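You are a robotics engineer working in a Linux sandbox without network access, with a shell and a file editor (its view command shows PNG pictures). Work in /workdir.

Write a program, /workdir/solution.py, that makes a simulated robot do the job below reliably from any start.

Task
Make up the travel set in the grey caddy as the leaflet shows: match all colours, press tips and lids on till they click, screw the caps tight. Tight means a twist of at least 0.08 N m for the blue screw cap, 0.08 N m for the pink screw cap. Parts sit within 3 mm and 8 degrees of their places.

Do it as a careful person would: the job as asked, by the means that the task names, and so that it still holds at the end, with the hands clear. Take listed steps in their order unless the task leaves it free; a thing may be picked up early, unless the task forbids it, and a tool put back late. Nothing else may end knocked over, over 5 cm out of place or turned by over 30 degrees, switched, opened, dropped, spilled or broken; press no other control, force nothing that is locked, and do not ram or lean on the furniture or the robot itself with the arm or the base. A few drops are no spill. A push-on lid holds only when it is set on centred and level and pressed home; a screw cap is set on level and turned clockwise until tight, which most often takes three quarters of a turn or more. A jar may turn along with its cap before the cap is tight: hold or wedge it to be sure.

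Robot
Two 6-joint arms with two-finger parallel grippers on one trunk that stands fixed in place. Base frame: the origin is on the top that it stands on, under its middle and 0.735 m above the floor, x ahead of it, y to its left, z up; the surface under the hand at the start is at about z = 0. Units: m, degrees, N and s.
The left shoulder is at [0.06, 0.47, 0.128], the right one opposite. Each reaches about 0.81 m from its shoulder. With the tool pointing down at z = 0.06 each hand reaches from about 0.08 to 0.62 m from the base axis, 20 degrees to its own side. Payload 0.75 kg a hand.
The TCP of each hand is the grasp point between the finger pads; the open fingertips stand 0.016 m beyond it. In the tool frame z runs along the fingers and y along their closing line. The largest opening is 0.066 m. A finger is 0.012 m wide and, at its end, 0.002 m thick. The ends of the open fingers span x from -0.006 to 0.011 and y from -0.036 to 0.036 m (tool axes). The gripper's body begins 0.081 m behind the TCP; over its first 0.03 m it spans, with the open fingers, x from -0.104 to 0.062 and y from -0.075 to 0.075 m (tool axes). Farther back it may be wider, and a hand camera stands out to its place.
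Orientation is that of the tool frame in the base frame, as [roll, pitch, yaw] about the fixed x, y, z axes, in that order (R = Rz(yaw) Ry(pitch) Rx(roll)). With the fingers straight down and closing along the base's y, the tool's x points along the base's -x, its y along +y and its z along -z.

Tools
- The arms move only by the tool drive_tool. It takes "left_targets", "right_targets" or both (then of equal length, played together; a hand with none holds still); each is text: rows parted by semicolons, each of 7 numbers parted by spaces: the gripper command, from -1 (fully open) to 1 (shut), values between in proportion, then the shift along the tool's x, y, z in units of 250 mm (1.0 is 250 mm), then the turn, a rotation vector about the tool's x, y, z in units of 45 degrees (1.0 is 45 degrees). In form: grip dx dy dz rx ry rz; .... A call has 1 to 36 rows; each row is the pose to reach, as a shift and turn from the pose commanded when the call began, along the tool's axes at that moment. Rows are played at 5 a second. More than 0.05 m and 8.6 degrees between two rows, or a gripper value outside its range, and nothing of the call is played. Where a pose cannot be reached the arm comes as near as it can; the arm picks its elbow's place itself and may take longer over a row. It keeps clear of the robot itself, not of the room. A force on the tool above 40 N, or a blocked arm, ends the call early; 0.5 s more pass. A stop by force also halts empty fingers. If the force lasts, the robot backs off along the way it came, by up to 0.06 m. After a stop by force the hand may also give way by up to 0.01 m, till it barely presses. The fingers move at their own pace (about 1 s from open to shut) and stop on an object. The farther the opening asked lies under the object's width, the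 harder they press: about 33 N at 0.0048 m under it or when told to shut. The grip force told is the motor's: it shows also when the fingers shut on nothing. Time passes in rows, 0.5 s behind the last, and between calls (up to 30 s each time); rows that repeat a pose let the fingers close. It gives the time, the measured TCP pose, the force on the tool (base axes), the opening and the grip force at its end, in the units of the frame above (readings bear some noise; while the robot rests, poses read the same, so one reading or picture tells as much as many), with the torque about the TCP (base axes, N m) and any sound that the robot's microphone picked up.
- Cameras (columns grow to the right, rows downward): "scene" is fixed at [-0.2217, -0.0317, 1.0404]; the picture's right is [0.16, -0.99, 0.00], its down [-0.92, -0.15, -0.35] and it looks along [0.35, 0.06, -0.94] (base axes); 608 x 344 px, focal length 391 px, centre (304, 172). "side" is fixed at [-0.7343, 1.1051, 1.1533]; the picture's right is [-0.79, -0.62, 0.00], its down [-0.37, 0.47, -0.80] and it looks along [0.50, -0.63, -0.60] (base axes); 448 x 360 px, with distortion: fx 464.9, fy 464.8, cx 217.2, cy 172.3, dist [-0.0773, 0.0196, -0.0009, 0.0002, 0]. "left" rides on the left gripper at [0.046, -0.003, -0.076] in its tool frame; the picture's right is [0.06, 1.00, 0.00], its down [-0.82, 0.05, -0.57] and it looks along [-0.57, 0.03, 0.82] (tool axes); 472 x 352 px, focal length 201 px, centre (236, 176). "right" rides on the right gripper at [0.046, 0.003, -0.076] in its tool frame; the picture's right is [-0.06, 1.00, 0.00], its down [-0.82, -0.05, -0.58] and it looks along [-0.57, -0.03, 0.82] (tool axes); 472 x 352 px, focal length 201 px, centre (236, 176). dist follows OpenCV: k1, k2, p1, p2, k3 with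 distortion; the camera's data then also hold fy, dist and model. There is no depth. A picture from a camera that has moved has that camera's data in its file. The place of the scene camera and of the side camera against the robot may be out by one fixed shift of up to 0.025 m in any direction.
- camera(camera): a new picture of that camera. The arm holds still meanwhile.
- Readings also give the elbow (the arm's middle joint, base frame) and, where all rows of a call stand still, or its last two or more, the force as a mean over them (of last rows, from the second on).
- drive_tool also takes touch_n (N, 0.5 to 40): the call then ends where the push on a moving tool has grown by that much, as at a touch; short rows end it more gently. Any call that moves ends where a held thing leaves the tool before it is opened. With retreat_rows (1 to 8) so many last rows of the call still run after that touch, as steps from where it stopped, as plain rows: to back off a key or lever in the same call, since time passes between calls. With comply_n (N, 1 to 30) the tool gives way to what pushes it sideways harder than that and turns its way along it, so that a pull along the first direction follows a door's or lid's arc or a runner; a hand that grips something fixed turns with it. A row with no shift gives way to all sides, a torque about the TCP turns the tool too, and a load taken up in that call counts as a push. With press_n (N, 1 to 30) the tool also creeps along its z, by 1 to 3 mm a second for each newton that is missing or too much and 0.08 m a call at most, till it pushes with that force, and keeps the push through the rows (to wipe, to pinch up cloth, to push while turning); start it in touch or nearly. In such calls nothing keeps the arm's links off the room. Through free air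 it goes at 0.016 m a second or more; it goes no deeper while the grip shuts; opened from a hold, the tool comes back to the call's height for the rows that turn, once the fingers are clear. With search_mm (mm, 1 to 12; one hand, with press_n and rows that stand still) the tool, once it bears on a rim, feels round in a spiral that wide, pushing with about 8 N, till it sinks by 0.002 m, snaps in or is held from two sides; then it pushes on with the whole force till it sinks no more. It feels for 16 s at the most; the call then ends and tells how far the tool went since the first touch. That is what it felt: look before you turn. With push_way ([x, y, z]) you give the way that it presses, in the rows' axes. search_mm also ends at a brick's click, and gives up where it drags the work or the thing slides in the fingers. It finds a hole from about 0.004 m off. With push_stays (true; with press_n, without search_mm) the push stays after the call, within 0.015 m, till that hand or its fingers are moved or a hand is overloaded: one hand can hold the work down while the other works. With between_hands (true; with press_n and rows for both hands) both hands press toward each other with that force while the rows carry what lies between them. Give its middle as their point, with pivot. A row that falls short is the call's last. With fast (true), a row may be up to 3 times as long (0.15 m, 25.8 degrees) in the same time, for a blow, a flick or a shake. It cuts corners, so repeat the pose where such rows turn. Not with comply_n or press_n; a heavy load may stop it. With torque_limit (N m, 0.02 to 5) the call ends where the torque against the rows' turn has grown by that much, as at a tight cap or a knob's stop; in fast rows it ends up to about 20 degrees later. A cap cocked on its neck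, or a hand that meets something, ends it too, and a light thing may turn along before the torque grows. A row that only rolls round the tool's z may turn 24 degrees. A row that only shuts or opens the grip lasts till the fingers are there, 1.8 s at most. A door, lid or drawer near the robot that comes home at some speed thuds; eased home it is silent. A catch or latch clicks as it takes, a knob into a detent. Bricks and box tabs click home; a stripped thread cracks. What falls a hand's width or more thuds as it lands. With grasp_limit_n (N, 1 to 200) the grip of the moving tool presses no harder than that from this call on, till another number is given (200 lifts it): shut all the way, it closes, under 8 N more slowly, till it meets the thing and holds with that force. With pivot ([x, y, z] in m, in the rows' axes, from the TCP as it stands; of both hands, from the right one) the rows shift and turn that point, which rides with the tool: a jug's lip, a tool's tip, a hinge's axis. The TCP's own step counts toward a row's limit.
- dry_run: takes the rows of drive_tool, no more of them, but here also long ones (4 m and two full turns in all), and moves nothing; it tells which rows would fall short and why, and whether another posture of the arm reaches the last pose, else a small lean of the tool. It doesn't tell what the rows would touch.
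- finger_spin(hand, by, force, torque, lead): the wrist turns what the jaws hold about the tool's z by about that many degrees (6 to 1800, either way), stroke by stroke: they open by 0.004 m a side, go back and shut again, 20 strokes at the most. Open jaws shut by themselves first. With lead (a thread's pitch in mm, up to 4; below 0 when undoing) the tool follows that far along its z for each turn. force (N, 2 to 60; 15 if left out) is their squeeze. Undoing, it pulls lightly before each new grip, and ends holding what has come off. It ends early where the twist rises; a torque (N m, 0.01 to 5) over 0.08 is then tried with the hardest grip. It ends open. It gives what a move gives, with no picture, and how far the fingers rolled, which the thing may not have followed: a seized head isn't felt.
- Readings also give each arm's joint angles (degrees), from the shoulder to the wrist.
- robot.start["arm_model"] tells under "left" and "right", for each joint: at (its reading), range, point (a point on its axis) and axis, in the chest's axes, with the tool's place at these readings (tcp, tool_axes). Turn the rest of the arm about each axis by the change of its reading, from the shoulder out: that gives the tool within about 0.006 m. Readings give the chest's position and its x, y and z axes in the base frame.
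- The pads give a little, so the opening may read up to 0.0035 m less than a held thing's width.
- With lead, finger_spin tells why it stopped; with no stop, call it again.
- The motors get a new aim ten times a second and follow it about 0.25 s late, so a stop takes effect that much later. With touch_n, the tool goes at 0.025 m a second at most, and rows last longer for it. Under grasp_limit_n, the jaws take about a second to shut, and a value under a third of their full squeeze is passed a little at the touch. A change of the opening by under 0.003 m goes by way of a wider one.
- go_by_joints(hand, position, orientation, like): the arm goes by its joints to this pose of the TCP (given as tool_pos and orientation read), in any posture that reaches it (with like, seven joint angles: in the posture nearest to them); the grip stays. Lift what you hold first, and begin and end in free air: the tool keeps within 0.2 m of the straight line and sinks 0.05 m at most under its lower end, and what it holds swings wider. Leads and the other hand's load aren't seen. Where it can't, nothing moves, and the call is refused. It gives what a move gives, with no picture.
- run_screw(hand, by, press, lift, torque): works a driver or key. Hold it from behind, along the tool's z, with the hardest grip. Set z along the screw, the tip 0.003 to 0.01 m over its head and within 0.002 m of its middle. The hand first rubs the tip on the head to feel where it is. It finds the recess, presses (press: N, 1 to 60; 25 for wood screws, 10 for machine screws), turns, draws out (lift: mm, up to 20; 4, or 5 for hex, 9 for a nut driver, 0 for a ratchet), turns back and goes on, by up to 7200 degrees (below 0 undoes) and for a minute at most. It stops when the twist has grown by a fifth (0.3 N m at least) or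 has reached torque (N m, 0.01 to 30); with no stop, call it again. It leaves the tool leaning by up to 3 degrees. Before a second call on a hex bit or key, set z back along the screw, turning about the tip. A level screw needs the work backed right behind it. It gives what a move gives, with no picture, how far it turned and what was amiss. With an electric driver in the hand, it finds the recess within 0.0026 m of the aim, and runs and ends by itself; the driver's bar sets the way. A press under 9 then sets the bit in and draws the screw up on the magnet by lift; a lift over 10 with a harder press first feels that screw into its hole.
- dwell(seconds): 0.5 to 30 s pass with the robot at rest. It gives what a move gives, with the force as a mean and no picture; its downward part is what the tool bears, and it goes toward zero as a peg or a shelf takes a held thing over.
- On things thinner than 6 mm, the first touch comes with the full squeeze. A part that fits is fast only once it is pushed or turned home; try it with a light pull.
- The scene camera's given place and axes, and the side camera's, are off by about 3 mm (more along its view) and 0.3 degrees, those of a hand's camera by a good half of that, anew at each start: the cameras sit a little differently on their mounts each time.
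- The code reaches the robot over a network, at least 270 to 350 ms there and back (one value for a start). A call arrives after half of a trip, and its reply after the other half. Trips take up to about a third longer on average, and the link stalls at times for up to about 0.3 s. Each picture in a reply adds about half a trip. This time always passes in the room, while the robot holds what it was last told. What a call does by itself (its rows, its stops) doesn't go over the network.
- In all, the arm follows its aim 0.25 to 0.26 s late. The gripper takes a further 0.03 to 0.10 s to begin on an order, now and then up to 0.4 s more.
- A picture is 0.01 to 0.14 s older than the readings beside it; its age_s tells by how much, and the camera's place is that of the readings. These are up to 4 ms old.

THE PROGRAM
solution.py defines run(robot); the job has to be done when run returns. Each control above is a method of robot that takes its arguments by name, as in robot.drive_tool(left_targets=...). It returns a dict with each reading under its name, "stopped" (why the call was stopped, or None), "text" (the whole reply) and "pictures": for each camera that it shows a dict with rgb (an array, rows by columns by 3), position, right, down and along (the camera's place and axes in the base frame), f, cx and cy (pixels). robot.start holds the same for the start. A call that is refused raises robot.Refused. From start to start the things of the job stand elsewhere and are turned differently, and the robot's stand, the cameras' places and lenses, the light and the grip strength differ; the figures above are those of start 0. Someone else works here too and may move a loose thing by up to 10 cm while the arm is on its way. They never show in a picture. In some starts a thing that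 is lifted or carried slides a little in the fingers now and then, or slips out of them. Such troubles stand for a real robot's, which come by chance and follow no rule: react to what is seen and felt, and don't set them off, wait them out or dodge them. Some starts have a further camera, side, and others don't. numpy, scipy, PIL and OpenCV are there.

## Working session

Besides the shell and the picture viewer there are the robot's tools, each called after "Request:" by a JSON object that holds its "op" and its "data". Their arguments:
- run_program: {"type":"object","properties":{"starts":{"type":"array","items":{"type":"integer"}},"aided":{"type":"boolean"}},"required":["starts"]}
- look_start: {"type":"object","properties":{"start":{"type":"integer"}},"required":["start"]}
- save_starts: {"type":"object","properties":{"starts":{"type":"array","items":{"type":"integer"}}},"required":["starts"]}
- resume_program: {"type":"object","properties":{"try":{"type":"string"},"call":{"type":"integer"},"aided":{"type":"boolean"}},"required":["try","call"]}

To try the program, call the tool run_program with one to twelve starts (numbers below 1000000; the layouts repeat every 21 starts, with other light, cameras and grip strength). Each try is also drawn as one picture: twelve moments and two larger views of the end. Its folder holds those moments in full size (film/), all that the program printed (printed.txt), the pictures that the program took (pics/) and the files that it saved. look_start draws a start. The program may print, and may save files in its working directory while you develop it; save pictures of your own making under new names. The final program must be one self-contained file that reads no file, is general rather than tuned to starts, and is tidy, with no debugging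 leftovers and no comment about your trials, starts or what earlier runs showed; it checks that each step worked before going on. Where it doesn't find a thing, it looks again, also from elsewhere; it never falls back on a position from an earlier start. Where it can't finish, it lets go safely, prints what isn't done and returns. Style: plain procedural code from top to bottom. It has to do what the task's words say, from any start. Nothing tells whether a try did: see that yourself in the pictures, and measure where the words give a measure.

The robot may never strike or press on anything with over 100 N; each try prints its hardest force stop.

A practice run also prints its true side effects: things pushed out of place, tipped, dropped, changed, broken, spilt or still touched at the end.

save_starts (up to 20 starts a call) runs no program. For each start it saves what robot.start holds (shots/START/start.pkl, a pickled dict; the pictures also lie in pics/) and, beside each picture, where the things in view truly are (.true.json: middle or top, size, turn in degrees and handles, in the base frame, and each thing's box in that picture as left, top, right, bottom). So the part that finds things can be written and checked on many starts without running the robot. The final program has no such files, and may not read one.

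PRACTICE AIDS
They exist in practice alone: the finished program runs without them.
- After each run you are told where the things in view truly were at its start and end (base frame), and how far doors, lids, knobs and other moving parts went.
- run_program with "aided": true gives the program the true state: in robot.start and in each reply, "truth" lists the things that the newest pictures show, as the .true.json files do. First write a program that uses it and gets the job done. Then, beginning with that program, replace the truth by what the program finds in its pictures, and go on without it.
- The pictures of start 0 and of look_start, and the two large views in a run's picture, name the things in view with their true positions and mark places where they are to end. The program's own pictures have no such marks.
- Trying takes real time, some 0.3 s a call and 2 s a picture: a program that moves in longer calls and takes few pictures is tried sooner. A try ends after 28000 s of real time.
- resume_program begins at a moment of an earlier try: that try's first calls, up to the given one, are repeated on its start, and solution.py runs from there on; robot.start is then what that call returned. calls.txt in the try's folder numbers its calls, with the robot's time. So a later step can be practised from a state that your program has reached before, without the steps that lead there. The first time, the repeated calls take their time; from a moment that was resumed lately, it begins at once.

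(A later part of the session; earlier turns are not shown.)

View /workdir/runs/037_start166/film.png

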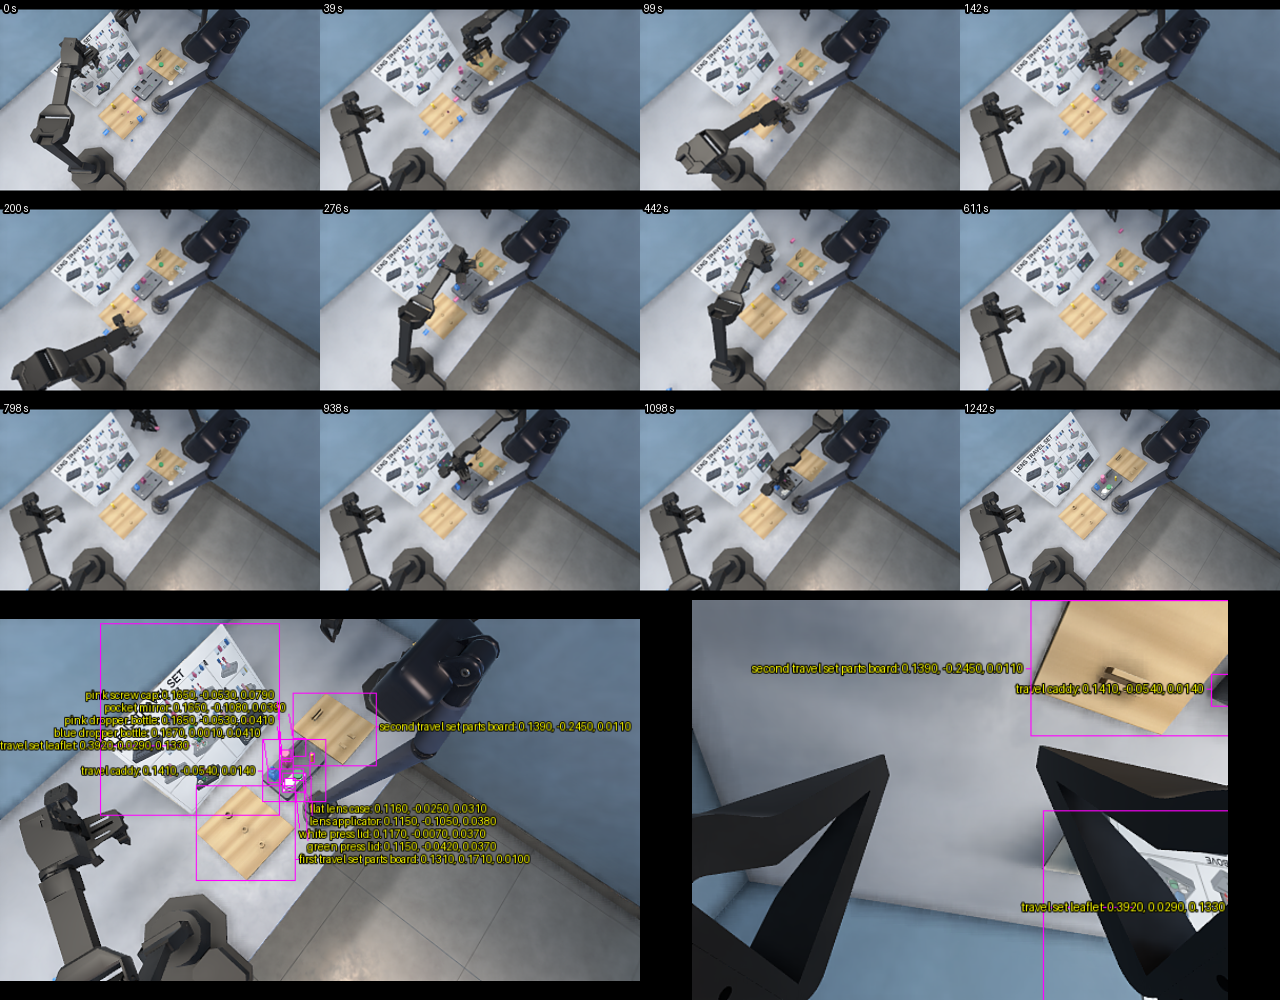

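```bash
cd /workdir; wc -l src/*.py; cat src/1_geom.py src/2_shapes.py
```

```text
   164 src/1_geom.py
   195 src/2_shapes.py
   315 src/3_move.py
   216 src/4_see.py
   405 src/5_find.py
   236 src/6_plan.py
   763 src/7_handle.py
   162 src/9_run.py
  2456 total
"""Makes up the lens travel set in its caddy.

Poses are 4 x 4 matrices in the base frame, in metres; the tables of shapes are in millimetres.
"""
from itertools import product

import cv2
import numpy as np
from scipy.ndimage import binary_fill_holes
from scipy.optimize import least_squares
from scipy.spatial.transform import Rotation

MM = 0.001
DEG = np.pi / 180
X, Y, Z = 0, 1, 2
UP = np.array([0, 0, 1.0])


# ---------------------------------------------------------------- poses

def pose(rotation=np.eye(3), position=(0, 0, 0)):
    rotation, position = np.asarray(rotation, float), np.asarray(position, float)
    result = np.zeros(np.broadcast_shapes(rotation.shape[:-2], position.shape[:-1]) + (4, 4))
    result[..., :3, :3] = rotation
    result[..., :3, 3] = position
    result[..., 3, 3] = 1
    return result


def shift(x=0, y=0, z=0):
    return pose(position=np.stack(np.broadcast_arrays(x, y, z), -1))


def turn(axis, angle):
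    result = pose(position=np.zeros(np.shape(angle) + (3,)))
    i, j = (axis + 1) % 3, (axis + 2) % 3
    result[..., i, i] = result[..., j, j] = np.cos(angle)
    result[..., j, i] = np.sin(angle)
    result[..., i, j] = -np.sin(angle)
    return result


def inverse(frame):
    back = np.swapaxes(frame[..., :3, :3], -1, -2)
    return pose(back, -(back @ frame[..., :3, 3:])[..., 0])


def rotated(frame, vectors):
    return np.asarray(vectors, float) @ np.swapaxes(frame[..., :3, :3], -1, -2)


def mapped(frame, points):
    origin = frame[..., :3, 3]
    return rotated(frame, points) + (origin if np.ndim(points) == 1 else origin[..., None, :])


def nudged(frame, step):
    """The frame shifted by step[:3] and turned about its origin by step[3:], in the outer axes."""
    step = np.asarray(step, float)
    spin = Rotation.from_rotvec(step[..., 3:].reshape(-1, 3)).as_matrix().reshape(step.shape[:-1] + (3, 3))
    return pose(spin @ frame[..., :3, :3], frame[..., :3, 3] + step[..., :3])


def offset(frame, base):
    """The step that nudges base into frame."""
    spin = Rotation.from_matrix(frame[:3, :3] @ base[:3, :3].T).as_rotvec()
    return np.r_[frame[:3, 3] - base[:3, 3], spin]


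def length(vectors):
    return np.linalg.norm(vectors, axis=-1)


def unit(vectors):
    return vectors / (length(vectors)[..., None] + 1e-12)


def lean(frame):
    return np.arccos(np.clip(frame[..., 2, 2], -1, 1))


def heading(frame):
    return np.arctan2(frame[..., 1, 0] - frame[..., 0, 1], frame[..., 0, 0] + frame[..., 1, 1])


def raised(frame, height):
    return shift(z=height) @ frame


def upright(frame):
    return pose(position=frame[:3, 3]) @ turn(Z, heading(frame))


def pointing_down(x, y, z, yaw, pitch=0, roll=0):
    return shift(x, y, z) @ turn(Z, yaw * DEG) @ turn(Y, pitch * DEG) @ turn(X, roll * DEG) @ turn(Y, np.pi)


# ---------------------------------------------------------------- arms

HANDS = ('left', 'right')
SIDE = {'left': 1.0, 'right': -1.0}
SHOULDER = {hand: np.array([0.06, 0.47 * SIDE[hand], 0.128]) for hand in HANDS}
ELBOW, FOREARM, HAND_LENGTH = (0.05955, 0.3), 0.3, 0.1998
JOINT_RANGE = np.array([[-100, -95, 14, -120, 10, -171], [170, 66, 172, 120, 123, 171]]) * DEG
TOOL_SKEW = -0.0008


def links(hand, q):
    """Frames of the upper arm, forearm, forearm end, wrist and tool."""
    q, sense = np.asarray(q, float), -SIDE[hand]
    upper = shift(*SHOULDER[hand]) @ turn(Z, sense * q[..., 0]) @ turn(Y, q[..., 1])
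    fore = upper @ shift(ELBOW[0], 0, ELBOW[1]) @ turn(Y, q[..., 2])
    end = fore @ shift(z=FOREARM) @ turn(Z, sense * q[..., 3])
    wrist = end @ turn(Y, q[..., 4])
    tool = wrist @ turn(Z, sense * (q[..., 5] - TOOL_SKEW)) @ shift(z=HAND_LENGTH) @ turn(Y, TOOL_SKEW)
    return upper, fore, end, wrist, tool


def forward(hand, q):
    return links(hand, q)[4]


def backward(hand, tool):
    """Joint angles for a tool pose; NaN where it is out of reach."""
    sense = -SIDE[hand]
    wrist = tool @ turn(Y, -TOOL_SKEW) @ shift(z=-HAND_LENGTH)
    at = wrist[..., :3, 3] - SHOULDER[hand]
    bearing, radius = np.arctan2(at[..., 1], at[..., 0]), length(at[..., :2])
    upper, crook = np.hypot(*ELBOW), np.arctan2(*ELBOW)
    cosine = (length(at) ** 2 - upper ** 2 - FOREARM ** 2) / (2 * upper * FOREARM)
    bend = np.arccos(np.where(abs(cosine) <= 1, cosine, np.nan))
    q1 = np.arctan2(radius, at[..., 2]) - np.arctan2(FOREARM * np.sin(bend), upper + FOREARM * cosine) - crook
    rest = inverse(turn(Z, bearing) @ turn(Y, q1 + bend + crook)) @ wrist
    return np.stack([sense * bearing, q1, bend + crook, sense * np.arctan2(rest[..., 1, 2], rest[..., 0, 2]),
                     lean(rest), sense * np.arctan2(rest[..., 2, 1], -rest[..., 2, 0]) + TOOL_SKEW], -1)


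def within_range(q, spare=0.0):
    return np.all((q >= JOINT_RANGE[0] + spare) & (q <= JOINT_RANGE[1] - spare), -1)


def joint_axes(hand, q):
    """Axis of each joint and a point on it."""
    upper, fore, end, wrist, _ = links(hand, q)
    sense = -SIDE[hand]
    axes = [np.broadcast_to([0, 0, sense], upper.shape[:-2] + (3,)), upper[..., :3, 1], fore[..., :3, 1],
            sense * fore[..., :3, 2], wrist[..., :3, 1], sense * wrist[..., :3, 2]]
    return np.stack(axes, -2), np.stack([f[..., :3, 3] for f in (upper, upper, fore, end, end, end)], -2)


def jacobian(hand, q, point):
    axes, origins = joint_axes(hand, q)
    return np.vstack([np.cross(axes, point - origins).T, axes.T])


def weight_torques(hand, q):
    upper, fore, _, wrist, tool = links(hand, q)
    axes, origins = joint_axes(hand, q)
    torques = np.zeros(np.shape(q))
    for mass, frame, centre, last in ((0.8, upper, (0.04, 0, 0.204), 1), (0.74, fore, (0, 0, 0.18), 2),
                                      (0.12, wrist, (0, 0, 0.045), 4), (0.68, tool, (-0.02, 0, -0.1), 5)):
        moments = np.cross(mapped(frame, centre)[..., None, :] - origins, [0, 0, -9.81 * mass])
        torques += (moments * axes).sum(-1) * (np.arange(6) <= last)
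    return torques


# ---------------------------------------------------------------- shapes

# How an edge shows: the mix of red, green and blue that is higher on its inner side (none: any step in brightness).
EDGE_MIX = {'blue': (-1, 0, 1), 'pink': (0.8, -1.2, 0.4), 'green': (-0.7, 1.2, -0.5), 'yellow': (0.5, 0.6, -1.1),
            'wood': (1, 0, -1), 'white': (0.3, 0.3, 0.4), 'dark': (-0.35, -0.35, -0.35), 'glass': (-0.35, -0.35, -0.35),
            'any': (0, 0, 0)}


def piece(profile, colour=None, core=(0, 0), at=(0, 0), marks=None, solid=True):
    """A body swept round a rounded rectangle, whose straight sides have the half lengths core.

    The profile lists (corner radius, height[, share of the core]), outward along the bottom, up, and inward over
    the top. Its outline shows in colour; marks tells how the rims at some points of the profile show.
    """
    profile = np.array([(*point, 1)[:3] for point in profile], float)
    marks = marks or {}
    blocks = [(*at, *np.multiply(core, max(a[2], b[2]) if a[2] == b[2] else (a[2] + b[2]) / 2), a[0], b[0], a[1], b[1])
              for a, b in zip(profile, profile[1:]) if solid and b[1] > a[1]]
    if not colour and not marks:
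        return {'blocks': np.reshape(blocks, (-1, 8)) * MM}
    spacing = max(3.0, max(core) / 9)
    rings, ring_marks = [], []
    for k, (a, b) in enumerate(zip(profile, profile[1:])):
        span = np.hypot(b[0] - a[0] + (b[2] - a[2]) * max(core), b[1] - a[1])
        cuts = int(np.ceil(span / spacing)) if colour else 1
        rings += [a + (b - a) * i / cuts for i in range(cuts)]
        ring_marks += [marks.get(k, '')] + [''] * (cuts - 1)
    rings = np.array(rings + [profile[-1]])
    arc = 4 if max(core) else 8 if profile[:, 0].max() > 4.5 else 4
    anchors, rays = [], []
    for quarter, signs in enumerate(((1, 1), (-1, 1), (-1, -1), (1, -1))):
        corner, following = np.multiply(core, signs), np.multiply(core, (-signs[1], signs[0]))
        cuts = int(np.ceil(length(following - corner) / spacing))
        anchors += [corner] * arc + [corner + (following - corner) * i / cuts for i in range(cuts)]
        rays += [(quarter + i / arc) * np.pi / 2 for i in range(arc)] + [(quarter + 1) * np.pi / 2] * cuts
    rays = np.stack([np.cos(rays), np.sin(rays), np.zeros(len(rays))], -1)
    grid = np.c_[anchors, np.zeros(len(rays))] * rings[:, 2, None, None] + rays * rings[:, 0, None, None] * (1 + 0.2 / arc ** 2)
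    grid = (grid + np.c_[np.tile(at, (len(rings), 1)), rings[:, 1]][:, None]) * MM
    ahead = np.roll(grid, -1, 1)
    areas = np.cross(ahead[1:] - grid[:-1], grid[1:] - ahead[:-1]) / 2
    normals = unit(areas)
    count, outlined = len(rays), bool(colour)
    rim_mix = np.repeat(np.array([EDGE_MIX[mark or colour or 'any'] for mark in ring_marks[1:]], float)[:, None], count, 1)
    rim_convex = (normals[:-1] * unit(grid[2:] - grid[1:-1])).sum(-1) < -0.02
    rim_rule = np.where(np.array(ring_marks[1:])[:, None] != '', 2, rim_convex * outlined)
    before = np.roll(normals, 1, 1)
    side_rule = ((before * unit((ahead - grid)[1:] + (ahead - grid)[:-1])).sum(-1) < -0.02) * outlined
    rims = [(grid + ahead)[1:-1] / 2, (ahead - grid)[1:-1], normals[:-1], normals[1:],
            np.broadcast_to(rays, rim_mix.shape), rim_mix, rim_rule[..., None]]
    sides = [(grid[1:] + grid[:-1]) / 2, grid[1:] - grid[:-1], normals, before, normals,
             np.broadcast_to(EDGE_MIX[colour or 'any'], normals.shape), side_rule[..., None]]
    edges = np.vstack([np.concatenate(columns, -1).reshape(-1, 19) for columns in (rims, sides)])
    edges = edges[(edges[:, 18] > 0) & (length(edges[:, 3:6]) > 1e-5)]
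    skin = np.concatenate([(grid[1:] + grid[:-1] + ahead[1:] + ahead[:-1]) / 4, areas], -1).reshape(-1, 6)
    return {'blocks': np.reshape(blocks, (-1, 8)) * MM, 'edges': edges, 'colour': colour, 'points': grid.reshape(-1, 3),
            'skin': skin[length(skin[:, 3:]) > 1e-9]}


def slab(width, depth, bottom, top, radius=0.5, at=(0, 0), **looks):
    return piece([(0, bottom, 0), (radius, bottom), (radius, top), (0, top, 0)],
                 core=(width / 2 - radius, depth / 2 - radius), at=at, **looks)


def post(radius, bottom, top, at=(0, 0), **looks):
    return slab(2 * radius, 2 * radius, bottom, top, radius, at, **looks)


def patch(width, depth, radius, height, at, mark):
    """A painted patch, or the mouth of a pocket, on a level face."""
    return piece([(radius + 0.4, height), (radius, height), (radius - 0.4, height)],
                 core=(width / 2 - radius, depth / 2 - radius), at=at, marks={1: mark}, solid=False)


def shape(*pieces):
    """Blocks (what is solid), edges (what a fit follows), skin (what shows in its colour) and hull (outermost points) of a thing."""
    blocks = np.vstack([p['blocks'] for p in pieces])
    reach = blocks[:, 2:4] + blocks[:, 4:6].max(1, keepdims=True)
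    low = np.r_[(blocks[:, :2] - reach).min(0), blocks[:, 6].min()]
    high = np.r_[(blocks[:, :2] + reach).max(0), blocks[:, 7].max()]
    result = {'blocks': blocks, 'centre': (low + high) / 2, 'half': (high - low) / 2,
              'edges': np.vstack([p.get('edges', np.zeros((0, 19))) for p in pieces])}
    for coloured in (p for p in pieces if p.get('colour')):
        total = np.cumsum(length(coloured['skin'][:, 3:]))
        picks = coloured['skin'][np.searchsorted(total, np.sort(np.arange(1, 241) * 0.6180339 % 1) * total[-1])]
        points = np.vstack([p['points'] for p in pieces if 'points' in p])
        extremes = (points @ np.random.default_rng(0).normal(0, 1, (3, 200))).argmax(0)
        result.update(colour=coloured['colour'], skin=np.c_[picks[:, :3], unit(picks[:, 3:]) * total[-1] / len(picks)],
                      hull=np.vstack([points[np.unique(extremes)], picks[::5, :3]]))
    return result


CADDY_TOP, BOARD_TOP = 28, 8
POCKETS = {'blue bottle': (-56, 24), 'pink bottle': (-2, 24), 'case': (-29, -26), 'mirror': (52, 26),
           'applicator': (52, -24)}
DOTS = {'blue': (-56, 45, 4), 'pink': (-2, 45, 4), 'white': (-71, -26, 3.5), 'green': (13, -26, 3.5)}
WELLS = {'green lid': (18, 0), 'white lid': (-18, 0)}
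RING = [(11.9, 8), (11.8, 8), (11.8, 17), (10, 17), (10, 8), (9.9, 8)]

SHAPES = {
    'table': shape(slab(3000, 3000, -100, 0)),
    'wall': shape(slab(3000, 200, 0, 1500)),
    'mast foot': shape(post(52, 0, 36), post(43, 36, 75), post(30, 75, 112)),
    'mast': shape(post(26, 0, 490), post(95, 520, 690, (75, 0))),
    'left base': shape(slab(196, 196, 0, 6, 85), slab(160, 100, 0, 6, at=(-130, 0)), post(56, 6, 165), slab(140, 76, 6, 70, 15, (-135, 0))),
    'base guard': shape(slab(228, 216, 0, 84, 97, (-3, 0)), post(53, 84, 165), slab(220, 190, 0, 84, 70, (-90, 0))),
    'leaflet': shape(slab(422, 299, -160, 0, at=(0, 151.5), marks={2: 'any'}),
                     slab(112, 69, -0.1, 0, 5, at=(102, 49.5), colour='dark')),
    'caddy': shape(slab(170, 104, 0, CADDY_TOP, 8, marks={2: 'any'}),
                   patch(26.7, 26.7, 2, CADDY_TOP, POCKETS['blue bottle'], 'dark'),
                   patch(26.7, 26.7, 2, CADDY_TOP, POCKETS['pink bottle'], 'dark'),
                   patch(71, 33, 2, CADDY_TOP, POCKETS['case'], 'dark'),
                   patch(48.8, 4.7, 1, CADDY_TOP, POCKETS['mirror'], 'dark'),
                   patch(13, 13, 6.5, CADDY_TOP, POCKETS['applicator'], 'dark'),
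                   *[patch(2 * r, 2 * r, r, CADDY_TOP, (x, y), colour) for colour, (x, y, r) in DOTS.items()]),
    'left board': shape(slab(190, 200, 0, BOARD_TOP, colour='wood'), post(9, 8, 20, (0, 65)),
                        post(9, 8, 14, (0, 0)), post(9, 8, 14, (0, -65))),
    'right board': shape(slab(170, 200, 0, BOARD_TOP, colour='wood'), slab(52, 16, 8, 22, at=(0, 66)),
                         slab(10, 25, 8, 13, at=(8, -64)), slab(10, 25, 8, 13, at=(-36, -64))),
    'case': shape(slab(70, 32, 0, 8, 6, marks={2: 'white'}), piece(RING, 'green', at=WELLS['green lid'], marks={1: 'green', 4: 'pink'}),
                  piece(RING, at=WELLS['white lid'], marks={2: 'white', 3: 'dark'})),
    'green lid': shape(post(14.5, 0, 11.5, colour='green')),
    'white lid': shape(post(14.5, 0, 11.5, colour='white', marks={1: 'white', 2: 'white'})),
    'mirror': shape(slab(48, 4, 0, 58, colour='glass')),
    'applicator': shape(piece([(0, 0), (5.95, 0), (5.95, 43.2), (2.8, 50), (2.8, 55), (5.6, 60), (0, 60)], 'yellow')),
}
SHAPES['right base'] = SHAPES['left base']
for _colour in ('blue', 'pink'):
    SHAPES[_colour + ' bottle'] = shape(
        piece([(0, 0, 0), (3.9, 0), (4.9, 1), (4.9, 46.3), (7.8, 54, 0), (7.8, 66, 0), (4.6, 66, 0), (4.6, 62, 0)], _colour,
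              core=(8, 8), marks={6: 'dark'}))
    SHAPES[_colour + ' tip'] = shape(
        piece([(0, 0), (3.6, 0), (4.3, 1), (4.3, 7), (7.4, 7), (7.4, 9.5), (5.2, 9.5), (4.6, 17.5), (1.6, 24), (0, 24)], _colour))
    SHAPES[_colour + ' cap'] = shape(piece([(8.1, 3), (8.1, 0), (11.4, 0), (11.4, 30.7), (0, 30.7)], _colour, marks={1: 'dark'}))

FURNITURE = {
    'table': pose(), 'wall': shift(0, -0.695, 0), 'mast foot': pose(), 'mast': shift(0, 0, 0.105) @ turn(Y, -19 * DEG),
    'left base': shift(*SHOULDER['left'][:2], 0), 'right base': shift(*SHOULDER['right'][:2], 0),
}
LEAFLET_PANEL = shift(0, -0.0965, 0) @ turn(X, 62 * DEG)

# Where things stand now.
place = {}


def depth_outside(name, frame, points):
    """Signed distance of the points from a thing's blocks."""
    blocks = SHAPES[name]['blocks']
    local = mapped(inverse(frame), points)[..., None, :]
    dx, dy = (abs(local[..., k] - blocks[:, k]) - blocks[:, 2 + k] for k in (X, Y))
    up = np.clip((local[..., Z] - blocks[:, 6]) / (blocks[:, 7] - blocks[:, 6]), 0, 1)
    side = np.hypot(np.maximum(dx, 0), np.maximum(dy, 0)) + np.minimum(np.maximum(dx, dy), 0)
    side -= blocks[:, 4] + (blocks[:, 5] - blocks[:, 4]) * up
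    dz = np.maximum(blocks[:, 6] - local[..., Z], local[..., Z] - blocks[:, 7])
    return (np.hypot(np.maximum(side, 0), np.maximum(dz, 0)) + np.minimum(np.maximum(side, dz), 0)).min(-1)


def distance(points, things, limit):
    """Distance of the points from the nearest of the things, up to the limit."""
    flat = points.reshape(-1, 3)
    result = np.full(len(flat), limit)
    low, high = flat.min(0, initial=9), flat.max(0, initial=-9)
    for name, frame in things.items():
        middle = mapped(frame, SHAPES[name]['centre'])
        half = abs(frame[:3, :3]) @ SHAPES[name]['half'] + limit
        if (middle - half > high).any() or (middle + half < low).any():
            continue
        near = np.flatnonzero(abs(flat[:, Z] - middle[Z]) < half[Z])
        near = near[(abs(flat[near, Y] - middle[Y]) < half[Y]) & (abs(flat[near, X] - middle[X]) < half[X])]
        result[near] = np.minimum(result[near], depth_outside(name, frame, flat[near]))
    return result.reshape(points.shape[:-1])


def all_but(*names):
    return {name: frame for name, frame in place.items() if name not in names}


def finger_balls():
    """Balls (x, y beyond the pad, z, radius) that fill one finger."""
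    balls = [(x, 20, -70, 14) for x in (-9, 9)]
    for back in (1, 4, 8, 13, 20, 28, 38, 50, 61):
        inner, outer = 0.09 * back, np.interp(back, (0, 10, 31, 50, 66), (2, 6.5, 15, 19, 21))
        radius = (outer - inner) / 2
        balls += [(x, inner + radius, 16 - back, radius)
                  for x in np.linspace(-2.5 - 0.36 * back + radius, 7.5 + 0.38 * back - radius, 4)]
    return np.array(balls) * MM


FINGER_BALLS = finger_balls()
HAND_BALLS = np.array([(x, y, -92, 16) for x in (-9, 9) for y in (-63, -42, -21, 0, 21, 42, 63)]
                      + [(x, y, z, 23) for x, z in ((-86, -116), (-66, -126)) for y in (-9, 9)]
                      + [(48, 0, -78, 16), (-42, 0, -130, 18), (-6, 0, -120, 36), (0, 0, -160, 40), (0, 0, -200, 42)]) * MM
UPPER_BALLS = np.array([(0, 0, z, 32) for z in (80, 130, 180, 230)] + [(x, y, 298, 42) for x in (10, 60) for y in (-24, 24)]) * MM
FORE_BALLS = np.array([(0, 0, z, 42) for z in (50, 100, 150, 200, 250)]) * MM
```

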